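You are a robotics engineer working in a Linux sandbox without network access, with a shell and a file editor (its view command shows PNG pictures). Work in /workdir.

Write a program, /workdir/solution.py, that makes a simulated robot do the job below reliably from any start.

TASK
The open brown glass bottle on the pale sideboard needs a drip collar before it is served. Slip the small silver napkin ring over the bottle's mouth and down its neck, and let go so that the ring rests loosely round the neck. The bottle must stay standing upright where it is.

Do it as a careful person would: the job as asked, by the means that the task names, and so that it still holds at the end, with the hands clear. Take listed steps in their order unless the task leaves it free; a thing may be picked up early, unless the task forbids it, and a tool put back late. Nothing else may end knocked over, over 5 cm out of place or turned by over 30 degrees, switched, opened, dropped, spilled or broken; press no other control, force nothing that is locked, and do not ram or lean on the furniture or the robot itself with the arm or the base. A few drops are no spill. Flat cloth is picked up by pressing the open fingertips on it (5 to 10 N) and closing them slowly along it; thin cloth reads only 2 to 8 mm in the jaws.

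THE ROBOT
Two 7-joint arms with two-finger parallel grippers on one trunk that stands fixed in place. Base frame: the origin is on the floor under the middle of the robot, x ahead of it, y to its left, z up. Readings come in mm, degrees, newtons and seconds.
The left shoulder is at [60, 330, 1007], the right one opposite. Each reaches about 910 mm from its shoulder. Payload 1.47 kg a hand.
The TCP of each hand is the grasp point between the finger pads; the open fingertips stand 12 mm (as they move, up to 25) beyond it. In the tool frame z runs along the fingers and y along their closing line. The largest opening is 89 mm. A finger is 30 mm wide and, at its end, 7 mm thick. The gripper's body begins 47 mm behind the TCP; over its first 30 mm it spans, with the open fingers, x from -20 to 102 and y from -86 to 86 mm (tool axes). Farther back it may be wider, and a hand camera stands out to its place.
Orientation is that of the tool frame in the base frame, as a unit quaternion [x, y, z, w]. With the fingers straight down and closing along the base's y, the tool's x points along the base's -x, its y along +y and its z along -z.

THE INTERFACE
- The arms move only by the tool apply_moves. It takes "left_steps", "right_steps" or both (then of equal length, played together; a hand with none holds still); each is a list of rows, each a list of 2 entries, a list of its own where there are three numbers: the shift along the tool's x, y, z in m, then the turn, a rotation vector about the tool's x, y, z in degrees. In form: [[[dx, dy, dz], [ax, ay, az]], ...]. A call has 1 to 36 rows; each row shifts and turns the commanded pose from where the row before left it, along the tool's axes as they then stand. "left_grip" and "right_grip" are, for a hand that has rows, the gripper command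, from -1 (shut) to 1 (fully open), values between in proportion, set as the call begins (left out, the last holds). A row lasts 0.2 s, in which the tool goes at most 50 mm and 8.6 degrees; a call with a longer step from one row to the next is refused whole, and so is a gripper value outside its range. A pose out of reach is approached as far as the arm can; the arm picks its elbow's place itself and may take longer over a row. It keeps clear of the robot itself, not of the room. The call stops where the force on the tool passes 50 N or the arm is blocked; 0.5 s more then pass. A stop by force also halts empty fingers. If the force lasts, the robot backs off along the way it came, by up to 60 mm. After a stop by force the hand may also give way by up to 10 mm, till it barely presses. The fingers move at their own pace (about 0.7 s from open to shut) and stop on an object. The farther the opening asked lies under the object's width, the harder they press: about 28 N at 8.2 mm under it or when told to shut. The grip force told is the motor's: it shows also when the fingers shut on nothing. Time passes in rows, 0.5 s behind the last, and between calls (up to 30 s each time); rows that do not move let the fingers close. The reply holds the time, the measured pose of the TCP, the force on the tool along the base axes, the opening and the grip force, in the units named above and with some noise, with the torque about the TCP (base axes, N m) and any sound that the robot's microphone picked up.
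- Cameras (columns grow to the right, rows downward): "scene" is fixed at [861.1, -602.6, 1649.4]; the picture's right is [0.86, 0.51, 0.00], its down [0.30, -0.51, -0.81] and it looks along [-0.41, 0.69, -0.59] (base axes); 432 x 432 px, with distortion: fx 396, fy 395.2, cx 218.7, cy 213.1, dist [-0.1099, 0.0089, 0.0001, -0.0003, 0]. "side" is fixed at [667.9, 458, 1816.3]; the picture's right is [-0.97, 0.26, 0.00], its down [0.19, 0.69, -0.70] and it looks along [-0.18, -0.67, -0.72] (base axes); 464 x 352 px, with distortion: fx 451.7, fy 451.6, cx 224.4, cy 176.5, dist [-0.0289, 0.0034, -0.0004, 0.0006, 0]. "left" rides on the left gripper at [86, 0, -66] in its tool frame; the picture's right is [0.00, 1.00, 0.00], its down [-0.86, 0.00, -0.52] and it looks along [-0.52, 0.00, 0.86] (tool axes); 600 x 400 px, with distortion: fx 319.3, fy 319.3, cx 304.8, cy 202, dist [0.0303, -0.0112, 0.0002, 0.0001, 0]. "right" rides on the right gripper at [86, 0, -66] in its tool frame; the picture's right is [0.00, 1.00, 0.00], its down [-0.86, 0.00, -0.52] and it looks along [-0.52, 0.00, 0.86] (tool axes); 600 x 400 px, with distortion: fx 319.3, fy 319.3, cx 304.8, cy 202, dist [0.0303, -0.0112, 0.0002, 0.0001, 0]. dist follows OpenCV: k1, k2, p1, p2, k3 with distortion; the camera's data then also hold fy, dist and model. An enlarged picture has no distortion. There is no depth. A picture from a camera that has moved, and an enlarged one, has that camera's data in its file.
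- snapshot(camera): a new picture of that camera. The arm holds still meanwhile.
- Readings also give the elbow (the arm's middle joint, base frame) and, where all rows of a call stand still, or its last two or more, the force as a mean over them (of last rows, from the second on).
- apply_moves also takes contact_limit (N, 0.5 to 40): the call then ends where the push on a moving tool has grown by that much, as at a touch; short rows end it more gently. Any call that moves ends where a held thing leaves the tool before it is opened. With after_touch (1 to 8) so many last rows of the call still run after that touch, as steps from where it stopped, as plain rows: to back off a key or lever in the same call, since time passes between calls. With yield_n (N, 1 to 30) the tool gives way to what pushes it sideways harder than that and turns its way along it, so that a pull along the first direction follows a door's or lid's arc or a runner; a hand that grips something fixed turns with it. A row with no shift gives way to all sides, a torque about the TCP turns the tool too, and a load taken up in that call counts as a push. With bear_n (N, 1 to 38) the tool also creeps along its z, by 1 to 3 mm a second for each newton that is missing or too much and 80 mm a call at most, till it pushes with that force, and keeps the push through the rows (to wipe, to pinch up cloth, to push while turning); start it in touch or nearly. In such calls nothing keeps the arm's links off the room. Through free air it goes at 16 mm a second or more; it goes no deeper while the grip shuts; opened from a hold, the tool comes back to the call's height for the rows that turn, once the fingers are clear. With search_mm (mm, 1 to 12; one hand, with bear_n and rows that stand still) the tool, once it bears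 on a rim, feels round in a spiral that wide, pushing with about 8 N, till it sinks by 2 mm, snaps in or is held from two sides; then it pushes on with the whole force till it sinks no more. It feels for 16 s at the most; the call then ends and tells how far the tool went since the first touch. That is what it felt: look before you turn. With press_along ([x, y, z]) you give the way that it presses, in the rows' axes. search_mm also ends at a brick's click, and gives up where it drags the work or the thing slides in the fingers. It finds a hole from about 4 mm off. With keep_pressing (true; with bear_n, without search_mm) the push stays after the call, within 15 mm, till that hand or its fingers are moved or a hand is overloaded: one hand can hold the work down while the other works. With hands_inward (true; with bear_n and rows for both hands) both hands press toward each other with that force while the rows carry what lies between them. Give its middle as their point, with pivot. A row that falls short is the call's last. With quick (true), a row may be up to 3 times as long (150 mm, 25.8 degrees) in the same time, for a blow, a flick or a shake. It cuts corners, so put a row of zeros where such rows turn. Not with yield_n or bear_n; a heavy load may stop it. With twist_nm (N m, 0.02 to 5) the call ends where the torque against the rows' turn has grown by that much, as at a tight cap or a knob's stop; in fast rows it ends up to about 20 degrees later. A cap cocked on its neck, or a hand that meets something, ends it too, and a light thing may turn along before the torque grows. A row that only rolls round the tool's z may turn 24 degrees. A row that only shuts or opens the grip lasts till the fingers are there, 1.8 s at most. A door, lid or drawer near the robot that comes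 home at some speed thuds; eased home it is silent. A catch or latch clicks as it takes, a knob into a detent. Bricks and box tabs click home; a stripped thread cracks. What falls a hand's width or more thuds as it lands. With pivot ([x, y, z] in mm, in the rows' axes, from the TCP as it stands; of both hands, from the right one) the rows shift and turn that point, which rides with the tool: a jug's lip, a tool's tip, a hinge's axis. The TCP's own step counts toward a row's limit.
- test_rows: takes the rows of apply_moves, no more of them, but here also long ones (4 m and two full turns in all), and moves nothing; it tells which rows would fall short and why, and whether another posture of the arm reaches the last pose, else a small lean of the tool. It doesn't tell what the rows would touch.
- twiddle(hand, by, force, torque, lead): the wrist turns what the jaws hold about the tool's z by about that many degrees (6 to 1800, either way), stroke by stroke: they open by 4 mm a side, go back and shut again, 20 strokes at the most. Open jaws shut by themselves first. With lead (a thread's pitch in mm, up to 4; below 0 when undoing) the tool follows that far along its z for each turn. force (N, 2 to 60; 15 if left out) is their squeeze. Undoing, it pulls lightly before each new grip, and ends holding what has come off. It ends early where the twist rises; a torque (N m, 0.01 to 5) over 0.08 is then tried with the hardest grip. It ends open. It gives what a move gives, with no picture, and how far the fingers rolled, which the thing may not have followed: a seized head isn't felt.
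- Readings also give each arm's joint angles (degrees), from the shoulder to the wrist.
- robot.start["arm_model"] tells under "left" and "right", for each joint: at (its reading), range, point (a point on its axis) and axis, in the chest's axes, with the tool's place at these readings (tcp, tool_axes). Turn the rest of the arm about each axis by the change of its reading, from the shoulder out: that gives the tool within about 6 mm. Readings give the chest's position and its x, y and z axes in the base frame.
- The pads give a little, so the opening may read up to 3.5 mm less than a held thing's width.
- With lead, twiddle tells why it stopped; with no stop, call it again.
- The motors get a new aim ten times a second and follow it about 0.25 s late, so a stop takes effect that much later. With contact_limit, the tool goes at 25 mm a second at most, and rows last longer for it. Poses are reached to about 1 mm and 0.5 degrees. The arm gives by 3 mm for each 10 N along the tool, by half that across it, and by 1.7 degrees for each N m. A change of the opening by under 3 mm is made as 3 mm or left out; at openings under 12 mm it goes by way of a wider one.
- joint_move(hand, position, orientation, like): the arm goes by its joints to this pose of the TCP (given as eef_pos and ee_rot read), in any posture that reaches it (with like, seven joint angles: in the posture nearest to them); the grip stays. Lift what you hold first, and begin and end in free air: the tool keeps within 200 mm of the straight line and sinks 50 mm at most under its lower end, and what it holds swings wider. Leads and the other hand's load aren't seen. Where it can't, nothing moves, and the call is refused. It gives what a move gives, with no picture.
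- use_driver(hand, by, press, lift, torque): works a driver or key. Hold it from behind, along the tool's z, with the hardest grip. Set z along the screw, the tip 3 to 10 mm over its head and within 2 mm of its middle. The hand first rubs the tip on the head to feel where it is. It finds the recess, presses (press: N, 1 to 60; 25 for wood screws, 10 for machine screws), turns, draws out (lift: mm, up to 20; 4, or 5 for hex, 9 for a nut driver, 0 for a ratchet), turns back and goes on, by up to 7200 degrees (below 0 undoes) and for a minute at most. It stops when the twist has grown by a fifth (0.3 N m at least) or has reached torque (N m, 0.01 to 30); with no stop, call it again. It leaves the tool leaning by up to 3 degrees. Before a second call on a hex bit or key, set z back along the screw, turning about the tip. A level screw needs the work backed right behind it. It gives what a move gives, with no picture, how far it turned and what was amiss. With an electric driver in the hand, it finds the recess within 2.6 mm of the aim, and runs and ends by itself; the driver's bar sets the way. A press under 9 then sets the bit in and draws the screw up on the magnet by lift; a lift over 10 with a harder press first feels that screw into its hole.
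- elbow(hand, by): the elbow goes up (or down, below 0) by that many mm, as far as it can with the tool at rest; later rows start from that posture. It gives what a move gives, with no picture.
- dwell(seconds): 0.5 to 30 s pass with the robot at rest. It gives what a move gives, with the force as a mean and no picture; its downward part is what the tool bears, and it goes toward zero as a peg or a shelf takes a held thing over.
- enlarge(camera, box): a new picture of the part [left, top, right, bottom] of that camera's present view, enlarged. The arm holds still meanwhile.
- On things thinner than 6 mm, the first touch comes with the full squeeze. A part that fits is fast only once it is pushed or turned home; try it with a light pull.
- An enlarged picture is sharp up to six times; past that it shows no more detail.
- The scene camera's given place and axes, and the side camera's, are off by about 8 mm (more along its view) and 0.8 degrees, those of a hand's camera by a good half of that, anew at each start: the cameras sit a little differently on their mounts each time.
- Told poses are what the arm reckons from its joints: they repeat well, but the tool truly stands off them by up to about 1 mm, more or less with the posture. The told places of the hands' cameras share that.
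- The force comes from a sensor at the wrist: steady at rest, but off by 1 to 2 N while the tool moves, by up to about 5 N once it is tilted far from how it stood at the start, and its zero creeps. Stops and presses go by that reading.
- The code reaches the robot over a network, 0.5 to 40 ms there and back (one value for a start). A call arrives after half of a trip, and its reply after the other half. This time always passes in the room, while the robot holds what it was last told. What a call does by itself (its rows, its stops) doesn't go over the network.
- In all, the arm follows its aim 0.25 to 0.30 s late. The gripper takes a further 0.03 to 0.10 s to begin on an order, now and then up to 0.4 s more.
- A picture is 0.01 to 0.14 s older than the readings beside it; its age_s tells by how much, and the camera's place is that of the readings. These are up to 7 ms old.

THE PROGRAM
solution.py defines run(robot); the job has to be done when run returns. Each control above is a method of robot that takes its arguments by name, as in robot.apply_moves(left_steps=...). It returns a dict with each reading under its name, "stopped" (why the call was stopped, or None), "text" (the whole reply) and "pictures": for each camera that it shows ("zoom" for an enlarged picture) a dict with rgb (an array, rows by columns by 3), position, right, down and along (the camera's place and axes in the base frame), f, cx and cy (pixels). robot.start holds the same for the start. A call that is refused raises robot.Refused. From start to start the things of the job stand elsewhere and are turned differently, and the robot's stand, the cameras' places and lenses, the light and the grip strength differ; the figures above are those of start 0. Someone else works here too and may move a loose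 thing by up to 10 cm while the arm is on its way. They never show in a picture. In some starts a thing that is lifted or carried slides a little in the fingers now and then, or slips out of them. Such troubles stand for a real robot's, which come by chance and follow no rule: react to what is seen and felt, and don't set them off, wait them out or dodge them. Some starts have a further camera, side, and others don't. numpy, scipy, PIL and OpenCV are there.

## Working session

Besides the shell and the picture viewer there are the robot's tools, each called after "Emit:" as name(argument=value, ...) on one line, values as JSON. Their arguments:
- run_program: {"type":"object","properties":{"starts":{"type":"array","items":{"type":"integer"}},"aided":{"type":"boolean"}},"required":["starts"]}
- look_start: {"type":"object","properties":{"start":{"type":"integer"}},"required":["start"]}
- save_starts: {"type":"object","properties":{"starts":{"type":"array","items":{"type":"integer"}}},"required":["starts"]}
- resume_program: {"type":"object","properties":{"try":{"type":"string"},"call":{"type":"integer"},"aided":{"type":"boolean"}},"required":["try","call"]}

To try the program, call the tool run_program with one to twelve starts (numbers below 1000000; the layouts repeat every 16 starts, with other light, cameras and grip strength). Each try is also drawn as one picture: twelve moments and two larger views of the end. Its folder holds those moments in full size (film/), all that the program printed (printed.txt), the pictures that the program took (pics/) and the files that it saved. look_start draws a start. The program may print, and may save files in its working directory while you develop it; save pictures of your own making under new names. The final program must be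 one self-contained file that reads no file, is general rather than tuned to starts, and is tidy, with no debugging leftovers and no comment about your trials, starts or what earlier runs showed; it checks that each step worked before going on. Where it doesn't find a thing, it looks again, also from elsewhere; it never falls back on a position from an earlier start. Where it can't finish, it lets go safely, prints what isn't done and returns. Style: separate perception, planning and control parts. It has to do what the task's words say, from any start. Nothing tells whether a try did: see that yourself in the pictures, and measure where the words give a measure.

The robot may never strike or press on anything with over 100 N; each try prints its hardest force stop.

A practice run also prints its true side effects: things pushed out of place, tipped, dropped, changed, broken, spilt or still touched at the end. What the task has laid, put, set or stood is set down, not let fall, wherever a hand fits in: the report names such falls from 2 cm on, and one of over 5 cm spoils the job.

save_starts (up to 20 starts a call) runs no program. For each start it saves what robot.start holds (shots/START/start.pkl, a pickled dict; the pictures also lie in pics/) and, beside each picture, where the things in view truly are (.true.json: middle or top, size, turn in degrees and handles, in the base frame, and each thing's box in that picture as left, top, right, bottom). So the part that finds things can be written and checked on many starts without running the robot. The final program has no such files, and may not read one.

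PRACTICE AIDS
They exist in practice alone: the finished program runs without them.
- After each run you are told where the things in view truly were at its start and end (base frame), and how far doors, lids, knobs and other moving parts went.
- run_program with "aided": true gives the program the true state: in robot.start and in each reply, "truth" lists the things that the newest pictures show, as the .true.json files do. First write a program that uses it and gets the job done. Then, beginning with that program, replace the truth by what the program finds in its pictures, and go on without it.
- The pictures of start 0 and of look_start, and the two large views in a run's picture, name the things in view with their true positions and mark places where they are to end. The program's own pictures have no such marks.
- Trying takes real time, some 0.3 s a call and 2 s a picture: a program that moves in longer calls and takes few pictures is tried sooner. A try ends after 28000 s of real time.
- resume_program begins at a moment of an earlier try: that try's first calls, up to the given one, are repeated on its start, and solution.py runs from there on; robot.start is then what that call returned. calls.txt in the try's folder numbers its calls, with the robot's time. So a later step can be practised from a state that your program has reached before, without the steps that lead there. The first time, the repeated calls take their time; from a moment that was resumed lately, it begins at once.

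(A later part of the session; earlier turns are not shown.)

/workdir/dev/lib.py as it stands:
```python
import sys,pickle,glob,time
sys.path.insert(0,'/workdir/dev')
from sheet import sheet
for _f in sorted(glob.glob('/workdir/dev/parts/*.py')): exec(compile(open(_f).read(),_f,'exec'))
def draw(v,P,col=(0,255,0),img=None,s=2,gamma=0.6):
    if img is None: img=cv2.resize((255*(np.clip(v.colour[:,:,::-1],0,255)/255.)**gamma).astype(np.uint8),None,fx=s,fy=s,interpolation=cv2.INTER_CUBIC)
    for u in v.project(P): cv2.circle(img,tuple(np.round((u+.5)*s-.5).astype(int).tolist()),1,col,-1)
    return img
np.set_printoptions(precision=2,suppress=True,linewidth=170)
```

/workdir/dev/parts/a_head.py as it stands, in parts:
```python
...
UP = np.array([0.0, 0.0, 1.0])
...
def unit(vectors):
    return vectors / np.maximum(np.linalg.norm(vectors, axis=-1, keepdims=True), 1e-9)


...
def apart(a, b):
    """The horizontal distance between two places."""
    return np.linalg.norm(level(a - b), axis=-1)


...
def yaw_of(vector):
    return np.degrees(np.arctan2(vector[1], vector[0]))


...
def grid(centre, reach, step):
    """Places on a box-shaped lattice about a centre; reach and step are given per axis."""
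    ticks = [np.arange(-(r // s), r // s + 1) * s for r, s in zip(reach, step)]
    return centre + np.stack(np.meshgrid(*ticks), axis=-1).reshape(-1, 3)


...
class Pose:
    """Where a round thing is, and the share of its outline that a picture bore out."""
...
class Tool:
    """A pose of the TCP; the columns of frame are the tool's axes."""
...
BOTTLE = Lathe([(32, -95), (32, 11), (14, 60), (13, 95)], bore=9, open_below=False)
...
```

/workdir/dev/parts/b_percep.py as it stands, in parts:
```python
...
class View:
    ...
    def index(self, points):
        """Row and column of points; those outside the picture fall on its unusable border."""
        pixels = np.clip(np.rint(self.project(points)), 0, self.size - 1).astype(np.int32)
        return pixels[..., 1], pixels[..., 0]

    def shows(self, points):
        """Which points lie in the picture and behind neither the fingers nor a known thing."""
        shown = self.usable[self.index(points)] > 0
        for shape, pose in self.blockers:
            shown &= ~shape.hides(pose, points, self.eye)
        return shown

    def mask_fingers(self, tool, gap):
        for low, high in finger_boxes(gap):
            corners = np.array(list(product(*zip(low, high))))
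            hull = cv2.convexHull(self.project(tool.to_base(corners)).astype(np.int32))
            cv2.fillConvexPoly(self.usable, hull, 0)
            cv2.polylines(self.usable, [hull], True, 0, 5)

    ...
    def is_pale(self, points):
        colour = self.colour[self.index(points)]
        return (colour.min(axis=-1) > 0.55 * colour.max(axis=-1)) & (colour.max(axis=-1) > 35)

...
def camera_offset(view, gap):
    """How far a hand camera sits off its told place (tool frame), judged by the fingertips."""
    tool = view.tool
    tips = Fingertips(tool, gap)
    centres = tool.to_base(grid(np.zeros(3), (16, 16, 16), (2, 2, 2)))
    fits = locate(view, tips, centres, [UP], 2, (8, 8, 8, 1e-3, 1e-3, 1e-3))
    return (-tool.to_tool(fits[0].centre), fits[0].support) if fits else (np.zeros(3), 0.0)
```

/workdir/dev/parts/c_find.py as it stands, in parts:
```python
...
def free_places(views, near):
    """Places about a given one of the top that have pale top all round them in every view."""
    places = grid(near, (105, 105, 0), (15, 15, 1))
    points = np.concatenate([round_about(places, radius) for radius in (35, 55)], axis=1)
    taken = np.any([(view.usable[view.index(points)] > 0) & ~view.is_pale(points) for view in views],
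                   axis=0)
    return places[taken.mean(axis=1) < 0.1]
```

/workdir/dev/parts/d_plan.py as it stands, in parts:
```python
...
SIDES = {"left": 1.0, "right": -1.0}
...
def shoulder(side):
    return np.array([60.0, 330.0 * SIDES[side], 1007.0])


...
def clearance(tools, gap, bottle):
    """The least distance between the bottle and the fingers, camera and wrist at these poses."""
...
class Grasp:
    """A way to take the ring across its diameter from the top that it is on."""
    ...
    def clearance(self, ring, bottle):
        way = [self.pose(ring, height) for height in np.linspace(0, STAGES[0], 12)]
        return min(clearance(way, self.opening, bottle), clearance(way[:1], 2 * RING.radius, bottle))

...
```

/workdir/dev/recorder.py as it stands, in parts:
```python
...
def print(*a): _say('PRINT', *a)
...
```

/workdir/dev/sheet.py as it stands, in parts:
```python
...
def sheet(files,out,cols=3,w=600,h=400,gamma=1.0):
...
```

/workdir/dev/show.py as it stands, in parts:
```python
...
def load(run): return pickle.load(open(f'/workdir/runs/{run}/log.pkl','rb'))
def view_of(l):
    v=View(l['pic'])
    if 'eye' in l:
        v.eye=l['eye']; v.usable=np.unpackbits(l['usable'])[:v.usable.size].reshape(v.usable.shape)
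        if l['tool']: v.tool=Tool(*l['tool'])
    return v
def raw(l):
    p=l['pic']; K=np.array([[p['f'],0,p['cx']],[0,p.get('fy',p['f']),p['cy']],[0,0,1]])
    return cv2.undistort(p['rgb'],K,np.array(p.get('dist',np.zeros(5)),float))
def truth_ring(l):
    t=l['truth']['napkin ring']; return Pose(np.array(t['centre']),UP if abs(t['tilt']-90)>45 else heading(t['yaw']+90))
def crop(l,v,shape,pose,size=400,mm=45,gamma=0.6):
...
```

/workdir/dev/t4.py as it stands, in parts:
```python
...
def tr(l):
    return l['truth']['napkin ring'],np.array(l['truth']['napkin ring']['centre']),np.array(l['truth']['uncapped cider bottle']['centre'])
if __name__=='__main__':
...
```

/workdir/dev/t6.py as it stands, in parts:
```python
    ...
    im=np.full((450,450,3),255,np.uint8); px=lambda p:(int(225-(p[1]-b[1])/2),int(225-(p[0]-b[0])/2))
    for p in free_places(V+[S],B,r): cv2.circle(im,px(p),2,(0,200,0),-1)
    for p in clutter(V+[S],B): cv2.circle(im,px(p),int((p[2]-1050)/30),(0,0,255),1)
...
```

View /tmp/s.png

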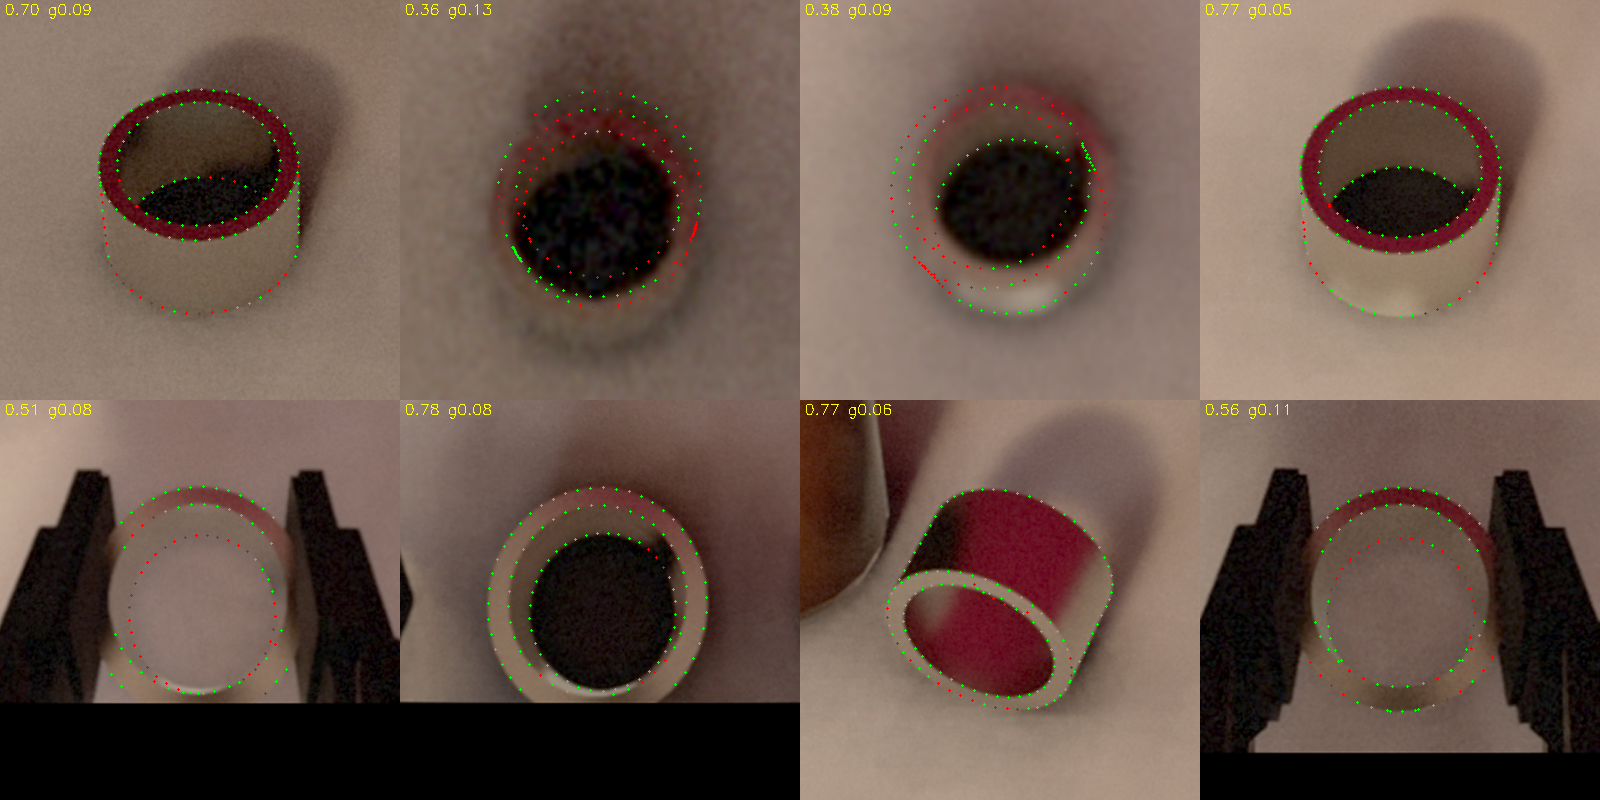

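```bash
cd /workdir; cat > dev/t8.py <<'E'
exec(open('/workdir/dev/show.py').read().split("if __name__")[0])
L=load('008_start30'); print([(l['cam'],l['pic']['rgb'].shape,round(l['pic']['f'])) for l in L[:6]], {k:v for k,v in L[3]['pic'].items() if k!='rgb'})
B=Pose(np.array([700,30,1115.]),UP)
for opening in (56,):
  for x in range(120,-121,-12):
    row=''
    for y in range(156,-157,-6):
        r=Pose(B.centre+[x,y,-82],UP)
        if np.hypot(x,y)<53: row+='O'; continue
        best=99
        for side in SIDES:
            for sw in range(-90,91,10):
                if abs(sw)<best and Grasp(side,yaw_of(r.centre-shoulder(side))+sw,opening).clearance(r,B)>4: best=abs(sw)
        row+='#' if best==99 else '.' if best==0 else str(best//10)
    print(f'{x:5d}',row)
E
python3 dev/t8.py; sed -n 1,200p runs/008_start25/out.txt | grep -n "STOP\|None\|ring pic" | cut -c1-140 | head -24; grep -A3 "None" runs/008_start33/out.txt | cut -c1-140; grep "track_ring" runs/008_start33/out.txt | cut -c1-140
```

```text
[('left', (400, 600, 3), 319), ('right', (400, 600, 3), 319), ('scene', (432, 432, 3), 463), ('zoom', (396, 600, 3), 1146), ('zoom', (396, 600, 3), 1912), ('zoom', (396, 600, 3), 1334)] {'position': array([ 387.6,  287.8, 1421.9]), 'right': array([-0.5 , -0.87, -0.  ]), 'down': array([-0.65,  0.38, -0.66]), 'along': array([ 0.57, -0.33, -0.75]), 'f': 1146.1, 'cx': 317.1, 'cy': -307.8, 'age_s': 0.049}
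  120 ..............111222333444444333222111...............
  108 .............11122334455566655443322111..............
   96 .............11223456677888877665543211..............
   84 ............1123456667788998877766554321.............
   72 ............1344556677#########9665544321............
   60 ...........133445589#############985443321...........
   48 ..........12334478#####OOOOOOO####98743322...........
   36 ..........12233789##OOOOOOOOOOOOO#987632211..........
   24 ..........11225789#OOOOOOOOOOOOOOO98765211...........
   12 ...........1115689OOOOOOOOOOOOOOOOO776511............
    0 .............34577OOOOOOOOOOOOOOOOO6654..............
  -12 .............23456OOOOOOOOOOOOOOOOO54431.............
  -24 ..............2334#OOOOOOOOOOOOOOO33321..............
  -36 ...............11233OOOOOOOOOOOOO2211................
  -48 ...................111#OOOOOOO1......................
  -60 .........................12211.......................
  -72 .....................................................
  -84 .....................................................
  -96 .....................................................
 -108 .....................................................
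 -120 .....................................................
12:  14.6 track_ring pic3 [ 611.6 -110.8 1031.2] tilt 0 sup 0.83 err [ 1.6 -0.8 -1.8] truetilt 0
17:  25.8 track_ring pic4 [ 610.9 -110.4 1030.7] tilt 0 sup 0.65 err [ 0.9 -0.4 -2.3] truetilt 0
19:  28.2 track_ring pic5 [ 610.4 -110.7 1032. ] tilt 0 sup 0.72 err [ 0.4 -0.7 -1. ] truetilt 0
21:  29.8 track_ring pic6 [ 610.2 -110.4 1032.2] tilt 0 sup 0.81 err [ 0.2 -0.4 -0.8] truetilt 0
23:  31.4 track_ring pic7 [ 610.1 -110.4 1032.8] tilt 0 sup 0.87 err [ 0.1 -0.4 -0.2] truetilt 0
25:  34.2   STOP call 23 stopped in row 4 (right hand): the held thing left the tool; the commanded pose is now the measured 
38:  42.6 track_ring pic11 None
39:  42.6 track_ring pic12 None
40:  42.6 track_ring pic13 None
41:  42.6 track_ring pic14 None
42:  42.6 track_ring pic15 None
43:  42.6 track_ring pic16 None
44:  42.6 track_ring pic17 None
46:  42.6 seated_ring pic18 None
48:  42.6 track_ring pic19 [ 678.4  -55.3 1031.6] tilt 0 sup 0.81 err [ 34.4  -2.3 -13.4] truetilt 127
53:  64.1 track_ring pic20 [ 677.5  -53.2 1030.5] tilt 0 sup 0.75 err [ 33.5  -0.2 -14.5] truetilt 127
55:  66.4 track_ring pic21 [ 677.2  -54.1 1032. ] tilt 0 sup 0.82 err [ 33.2  -1.1 -13. ] truetilt 127
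57:  68.0 track_ring pic22 [ 676.9  -54.4 1033.1] tilt 0 sup 0.85 err [ 32.9  -1.4 -11.9] truetilt 127
59:  69.5 track_ring pic23 [ 676.9  -54.8 1033. ] tilt 0 sup 0.83 err [ 32.9  -1.8 -12. ] truetilt 127
62:  72.2 held_ring pic24 [ 678.1  -55.8 1073. ] tilt 0 sup 0.87 err [ 1.1 -0.8  0. ] truetilt 180
66:  77.2 held_ring pic25 [ 604.3  -10.5 1251. ] tilt 0 sup 0.78 err [-0.7 -0.5  0. ] truetilt 180
69:  79.0 held_ring pic26 [ 671.9   29.8 1235.2] tilt 0 sup 0.93 err [-0.1 -0.2  0.2] truetilt 180
72:  80.1 held_ring pic27 [ 669.9   28.6 1240.9] tilt 0 sup 0.93 err [-0.1 -0.4 -0.1] truetilt 180
79:  87.5 seated_ring pic28 [ 670.3   29.  1177.8] tilt 1 sup 0.81 err [ 0.3 -1.  -0.2] truetilt 178
  26.4 track_ring pic4 None
  26.4 PRINT Starting afresh: the ring is no longer where it was.
  26.4 >> withdraw
  26.4 >> attempt
  14.8 track_ring pic3 [ 663.6 -113.  1030.5] tilt 0 sup 0.76 err [ 3.6 -3.  -2.5] truetilt 0
  26.4 track_ring pic4 None
  31.2 track_ring pic8 [ 663.8 -113.1 1030.8] tilt 0 sup 0.75 err [ 3.8 -3.1 -2.2] truetilt 0
  42.2 track_ring pic9 [ 663.  -112.5 1027.7] tilt 0 sup 0.69 err [ 3.  -2.5 -5.3] truetilt 0
  44.6 track_ring pic10 [ 661.1 -111.8 1031.3] tilt 0 sup 0.71 err [ 1.1 -1.8 -1.7] truetilt 0
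  46.2 track_ring pic11 [ 660.6 -111.5 1032.2] tilt 0 sup 0.77 err [ 0.6 -1.5 -0.8] truetilt 0
  47.9 track_ring pic12 [ 660.2 -110.8 1032.6] tilt 0 sup 0.85 err [ 0.2 -0.8 -0.4] truetilt 0
```

```bash
cd /workdir; grep "survey" runs/008_start25/out.txt | cut -c1-330; cat > dev/t8.py <<'E'
exec(open('/workdir/dev/show.py').read().split("if __name__")[0])
L=load('008_start25'); print([(i,l['cam']) for i,l in enumerate(L)][6:14])
ims=[raw(L[i])[:,:,::-1] for i in (8,9,10)]
L=load('008_start30'); print([(i,l['cam']) for i,l in enumerate(L)][66:74])
ims+=[raw(L[i])[:,:,::-1] for i in (67,68,69)]
sheet(ims,'/tmp/s.png',3,600,400,0.7)
E
python3 dev/t8.py
```

```text
  14.6 survey_bottle pic1 [ 674.3   29.5 1110.7] tilt 0 sup 0.70 err [ 4.3 -0.5 -4.3] truetilt 0
  14.6 survey_ring [ 610.9 -110.7 1027.7] tilt 0 sup 0.64 err [ 0.9 -0.7 -5.3] truetilt 0 | [ 459.9  314.4 1037.5] tilt 90 sup 0.82 err [-150.1  424.4    4.5] truetilt 0 | [ 441.1  240.1 1037.2] tilt 90 sup 0.58 err [-168.9  350.1    4.2] truetilt 0 |
  42.6 survey_bottle pic9 [ 674.2   29.1 1110.7] tilt 0 sup 0.71 err [ 4.2 -0.9 -4.3] truetilt 0
  42.6 survey_ring [ 460.2  316.1 1037.1] tilt 90 sup 0.77 err [-183.8  369.1   -7.9] truetilt 127 | [ 445.5  238.3 1036.6] tilt 90 sup 0.62 err [-198.5  291.3   -8.4] truetilt 127 | [ 485.5  308.7 1038.5] tilt 90 sup 0.54 err [-158.5  361.7   -6.5] truetilt 127 |
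  42.6 survey_ring [ 678.1  -56.7 1027.8] tilt 0 sup 0.60 err [ 34.1  -3.7 -17.2] truetilt 127 | [ 460.2  316.1 1037.1] tilt 90 sup 0.77 err [-183.8  369.1   -7.9] truetilt 127 | [ 449.1  235.2 1038.4] tilt 90 sup 0.68 err [-194.9  288.2   -6.6] truetilt 127 |
[(6, 'right'), (7, 'right'), (8, 'left'), (9, 'right'), (10, 'scene'), (11, 'zoom'), (12, 'zoom'), (13, 'zoom')]
[(66, 'right'), (67, 'left'), (68, 'right'), (69, 'scene'), (70, 'zoom'), (71, 'zoom'), (72, 'zoom')]
```

View /tmp/s.png

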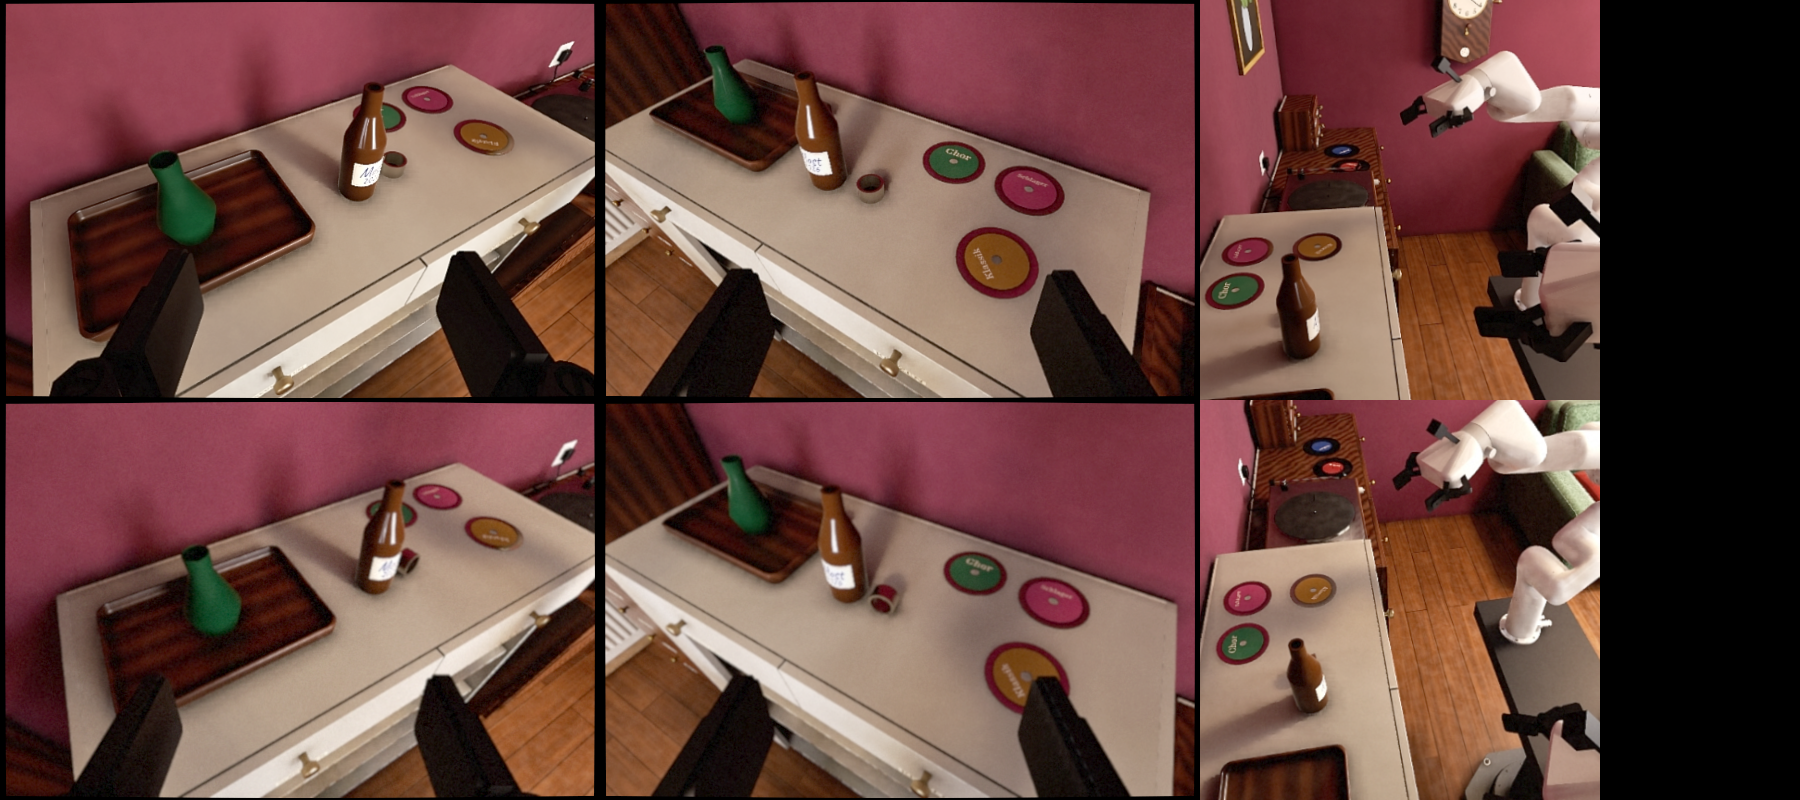

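```bash
cd /workdir; cat > dev/t9.py <<'E'
exec(open('/workdir/dev/show.py').read().split("if __name__")[0])
def map_top(views, fixed, bottle):
    places = grid(bottle.centre - BOTTLE.half * UP, (351, 450, 0), (3, 3, 1))
    shape = (301, 235)
    pale = fixed.usable[fixed.index(places)] > 0
    for view in (*views, fixed):
        pale &= view.is_pale(places) | (view.usable[view.index(places)] == 0)
    pale = cv2.morphologyEx(pale.reshape(shape).astype(np.uint8), cv2.MORPH_OPEN, np.ones((7, 7)))
    patch = max(cv2.findContours(pale, cv2.RETR_EXTERNAL, cv2.CHAIN_APPROX_SIMPLE)[0], key=cv2.contourArea)
    hull = cv2.fillConvexPoly(np.zeros_like(pale), cv2.convexHull(patch), 1)
    return places, 3*cv2.distanceTransform(hull, cv2.DIST_L2, 3).ravel(), pale.ravel()
def tall_things(views, bottle):
    points = grid(bottle.centre + 10 * UP + [100,0,0], (200, 450, 30), (10, 10, 30))
    hues = [np.log(view.colour[view.index(points)] + 8) for view in views]
    hues = [h - h.mean(axis=1, keepdims=True) for h in hues]
    solid = np.all([(view.usable[view.index(points)] > 0) & ~view.is_pale(points) for view in views], axis=0)
    return points[solid & (np.abs(hues[0] - hues[1]).max(axis=1) < 0.25) & (apart(points, bottle.centre) > 70)]
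ims=[]
for run in sorted(glob.glob('runs/008_start*')):
    L=load(run[5:]); V=[view_of(l) for l in L[:2]]; S=view_of(L[2])
    for v,l in zip(V,L):
        cam=Tool(v.eye,v.axes.T); m=np.array([[0,1,0],[-.856,0,-.517],[-.517,0,.856]]); fr=v.axes.T@m; v.tool=Tool(v.eye-fr@[86,0,-66],fr); v.eye=v.eye+fr@camera_offset(v,88.7)[0]; v.mask_fingers(v.tool,88.7)
    _,r,b=None,np.array(L[0]['truth']['napkin ring']['centre']),np.array(L[0]['truth']['uncapped cider bottle']['centre'])
    B=Pose(b+[6,0,-4],UP)
    im=np.full((350,450,3),255,np.uint8); px=lambda p:(int(225-(p[1]-b[1])/2),int(175-(p[0]-b[0])/2))
    P,M,pale=map_top(V,S,B)
    for p,m,pa in zip(P,M,pale):
        if m>0 or pa: cv2.circle(im,px(p),1,(200,255,200) if m>50 and pa else (220,220,220) if m>0 else (255,200,200),-1)
    for p in tall_things(V,B): cv2.circle(im,px(p),1,(0,0,255),-1)
    cv2.circle(im,px(b),16,(0,60,120),-1); cv2.circle(im,px(r),11,(0,0,0),2); cv2.circle(im,px(b+[50,270,0]),20,(0,120,0),2); cv2.line(im,px(r+[-115,-400,0]),px(r+[-115,600,0]),(0,0,0)); cv2.putText(im,run[9:],(4,340),0,.5,(0,0,0)); cv2.rectangle(im,(0,0),(449,349),(0,0,0)); ims.append(im)
sheet(ims,'/tmp/s.png',4,450,350)
E
python3 dev/t9.py
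```

```text
(no output)
```

View /tmp/s.png

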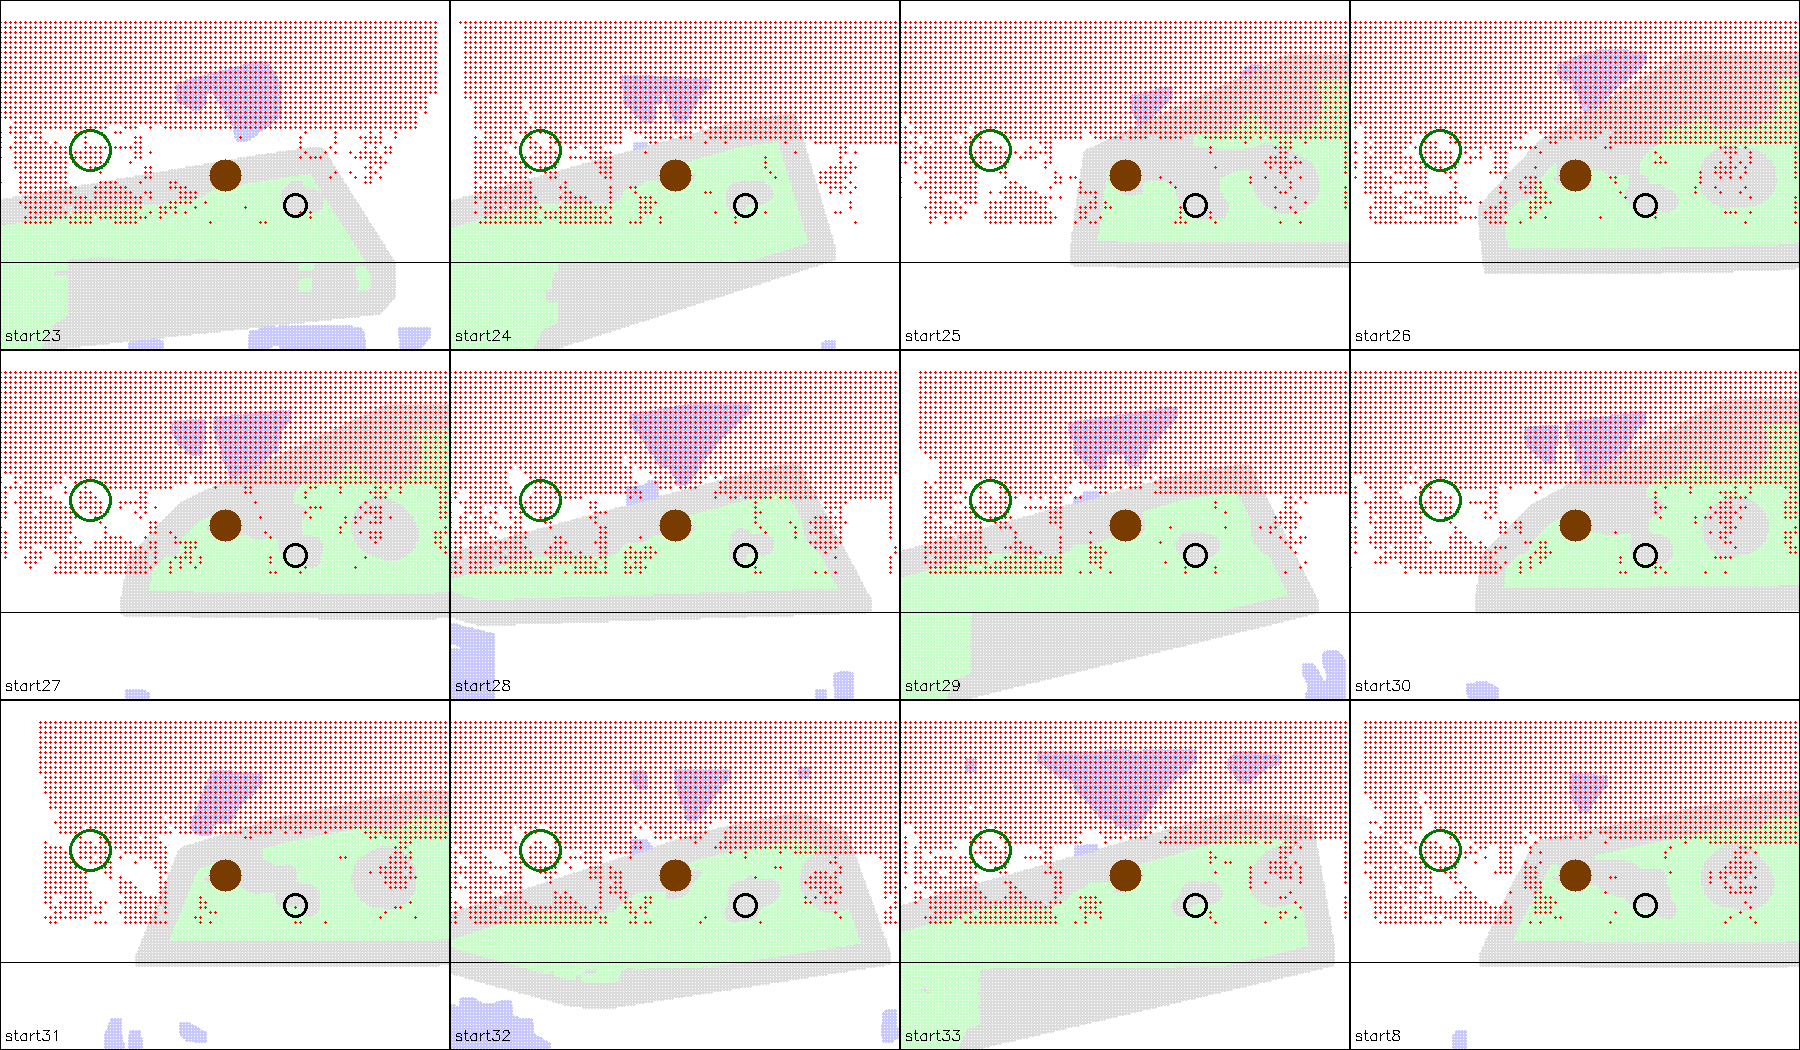

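```bash
cd /workdir; python3 - <<'E'
s=open('dev/t9.py').read()
a=s.index('def map_top'); b=s.index('ims=[]')
s=s[:a]+'''def tall_things(views, bottle):
    places = grid(bottle.centre - BOTTLE.half * UP + [30, 0, 0], (150, 450, 0), (10, 10, 1))
    left, right = (unit(view.colour[view.index(places)] + 15) for view in views)
    differ = (np.linalg.norm(left - right, axis=1) > 0.3) & views[0].shows(places) & views[1].shows(places)
    places = places[differ]
    return places[(apart(places[:, None], places) < 25).sum(axis=1) > 15]
'''+s[b:]
s=s.replace("    P,M,pale=map_top(V,S,B)\n","    for v in V: v.blockers=[(BOTTLE,B)]\n    P=free_places(V+[S],r-13*UP); M=P[:,0]; pale=M\n").replace("cv2.circle(im,px(p),1,(200,255,200) if m>50 and pa else (220,220,220) if m>0 else (255,200,200),-1)","cv2.circle(im,px(p),2,(0,200,0),-1)").replace("px(p),1,(0,0,255)","px(p),2,(0,0,255)")
open('dev/t9.py','w').write(s)
E
python3 dev/t9.py
```

```text
(no output)
```

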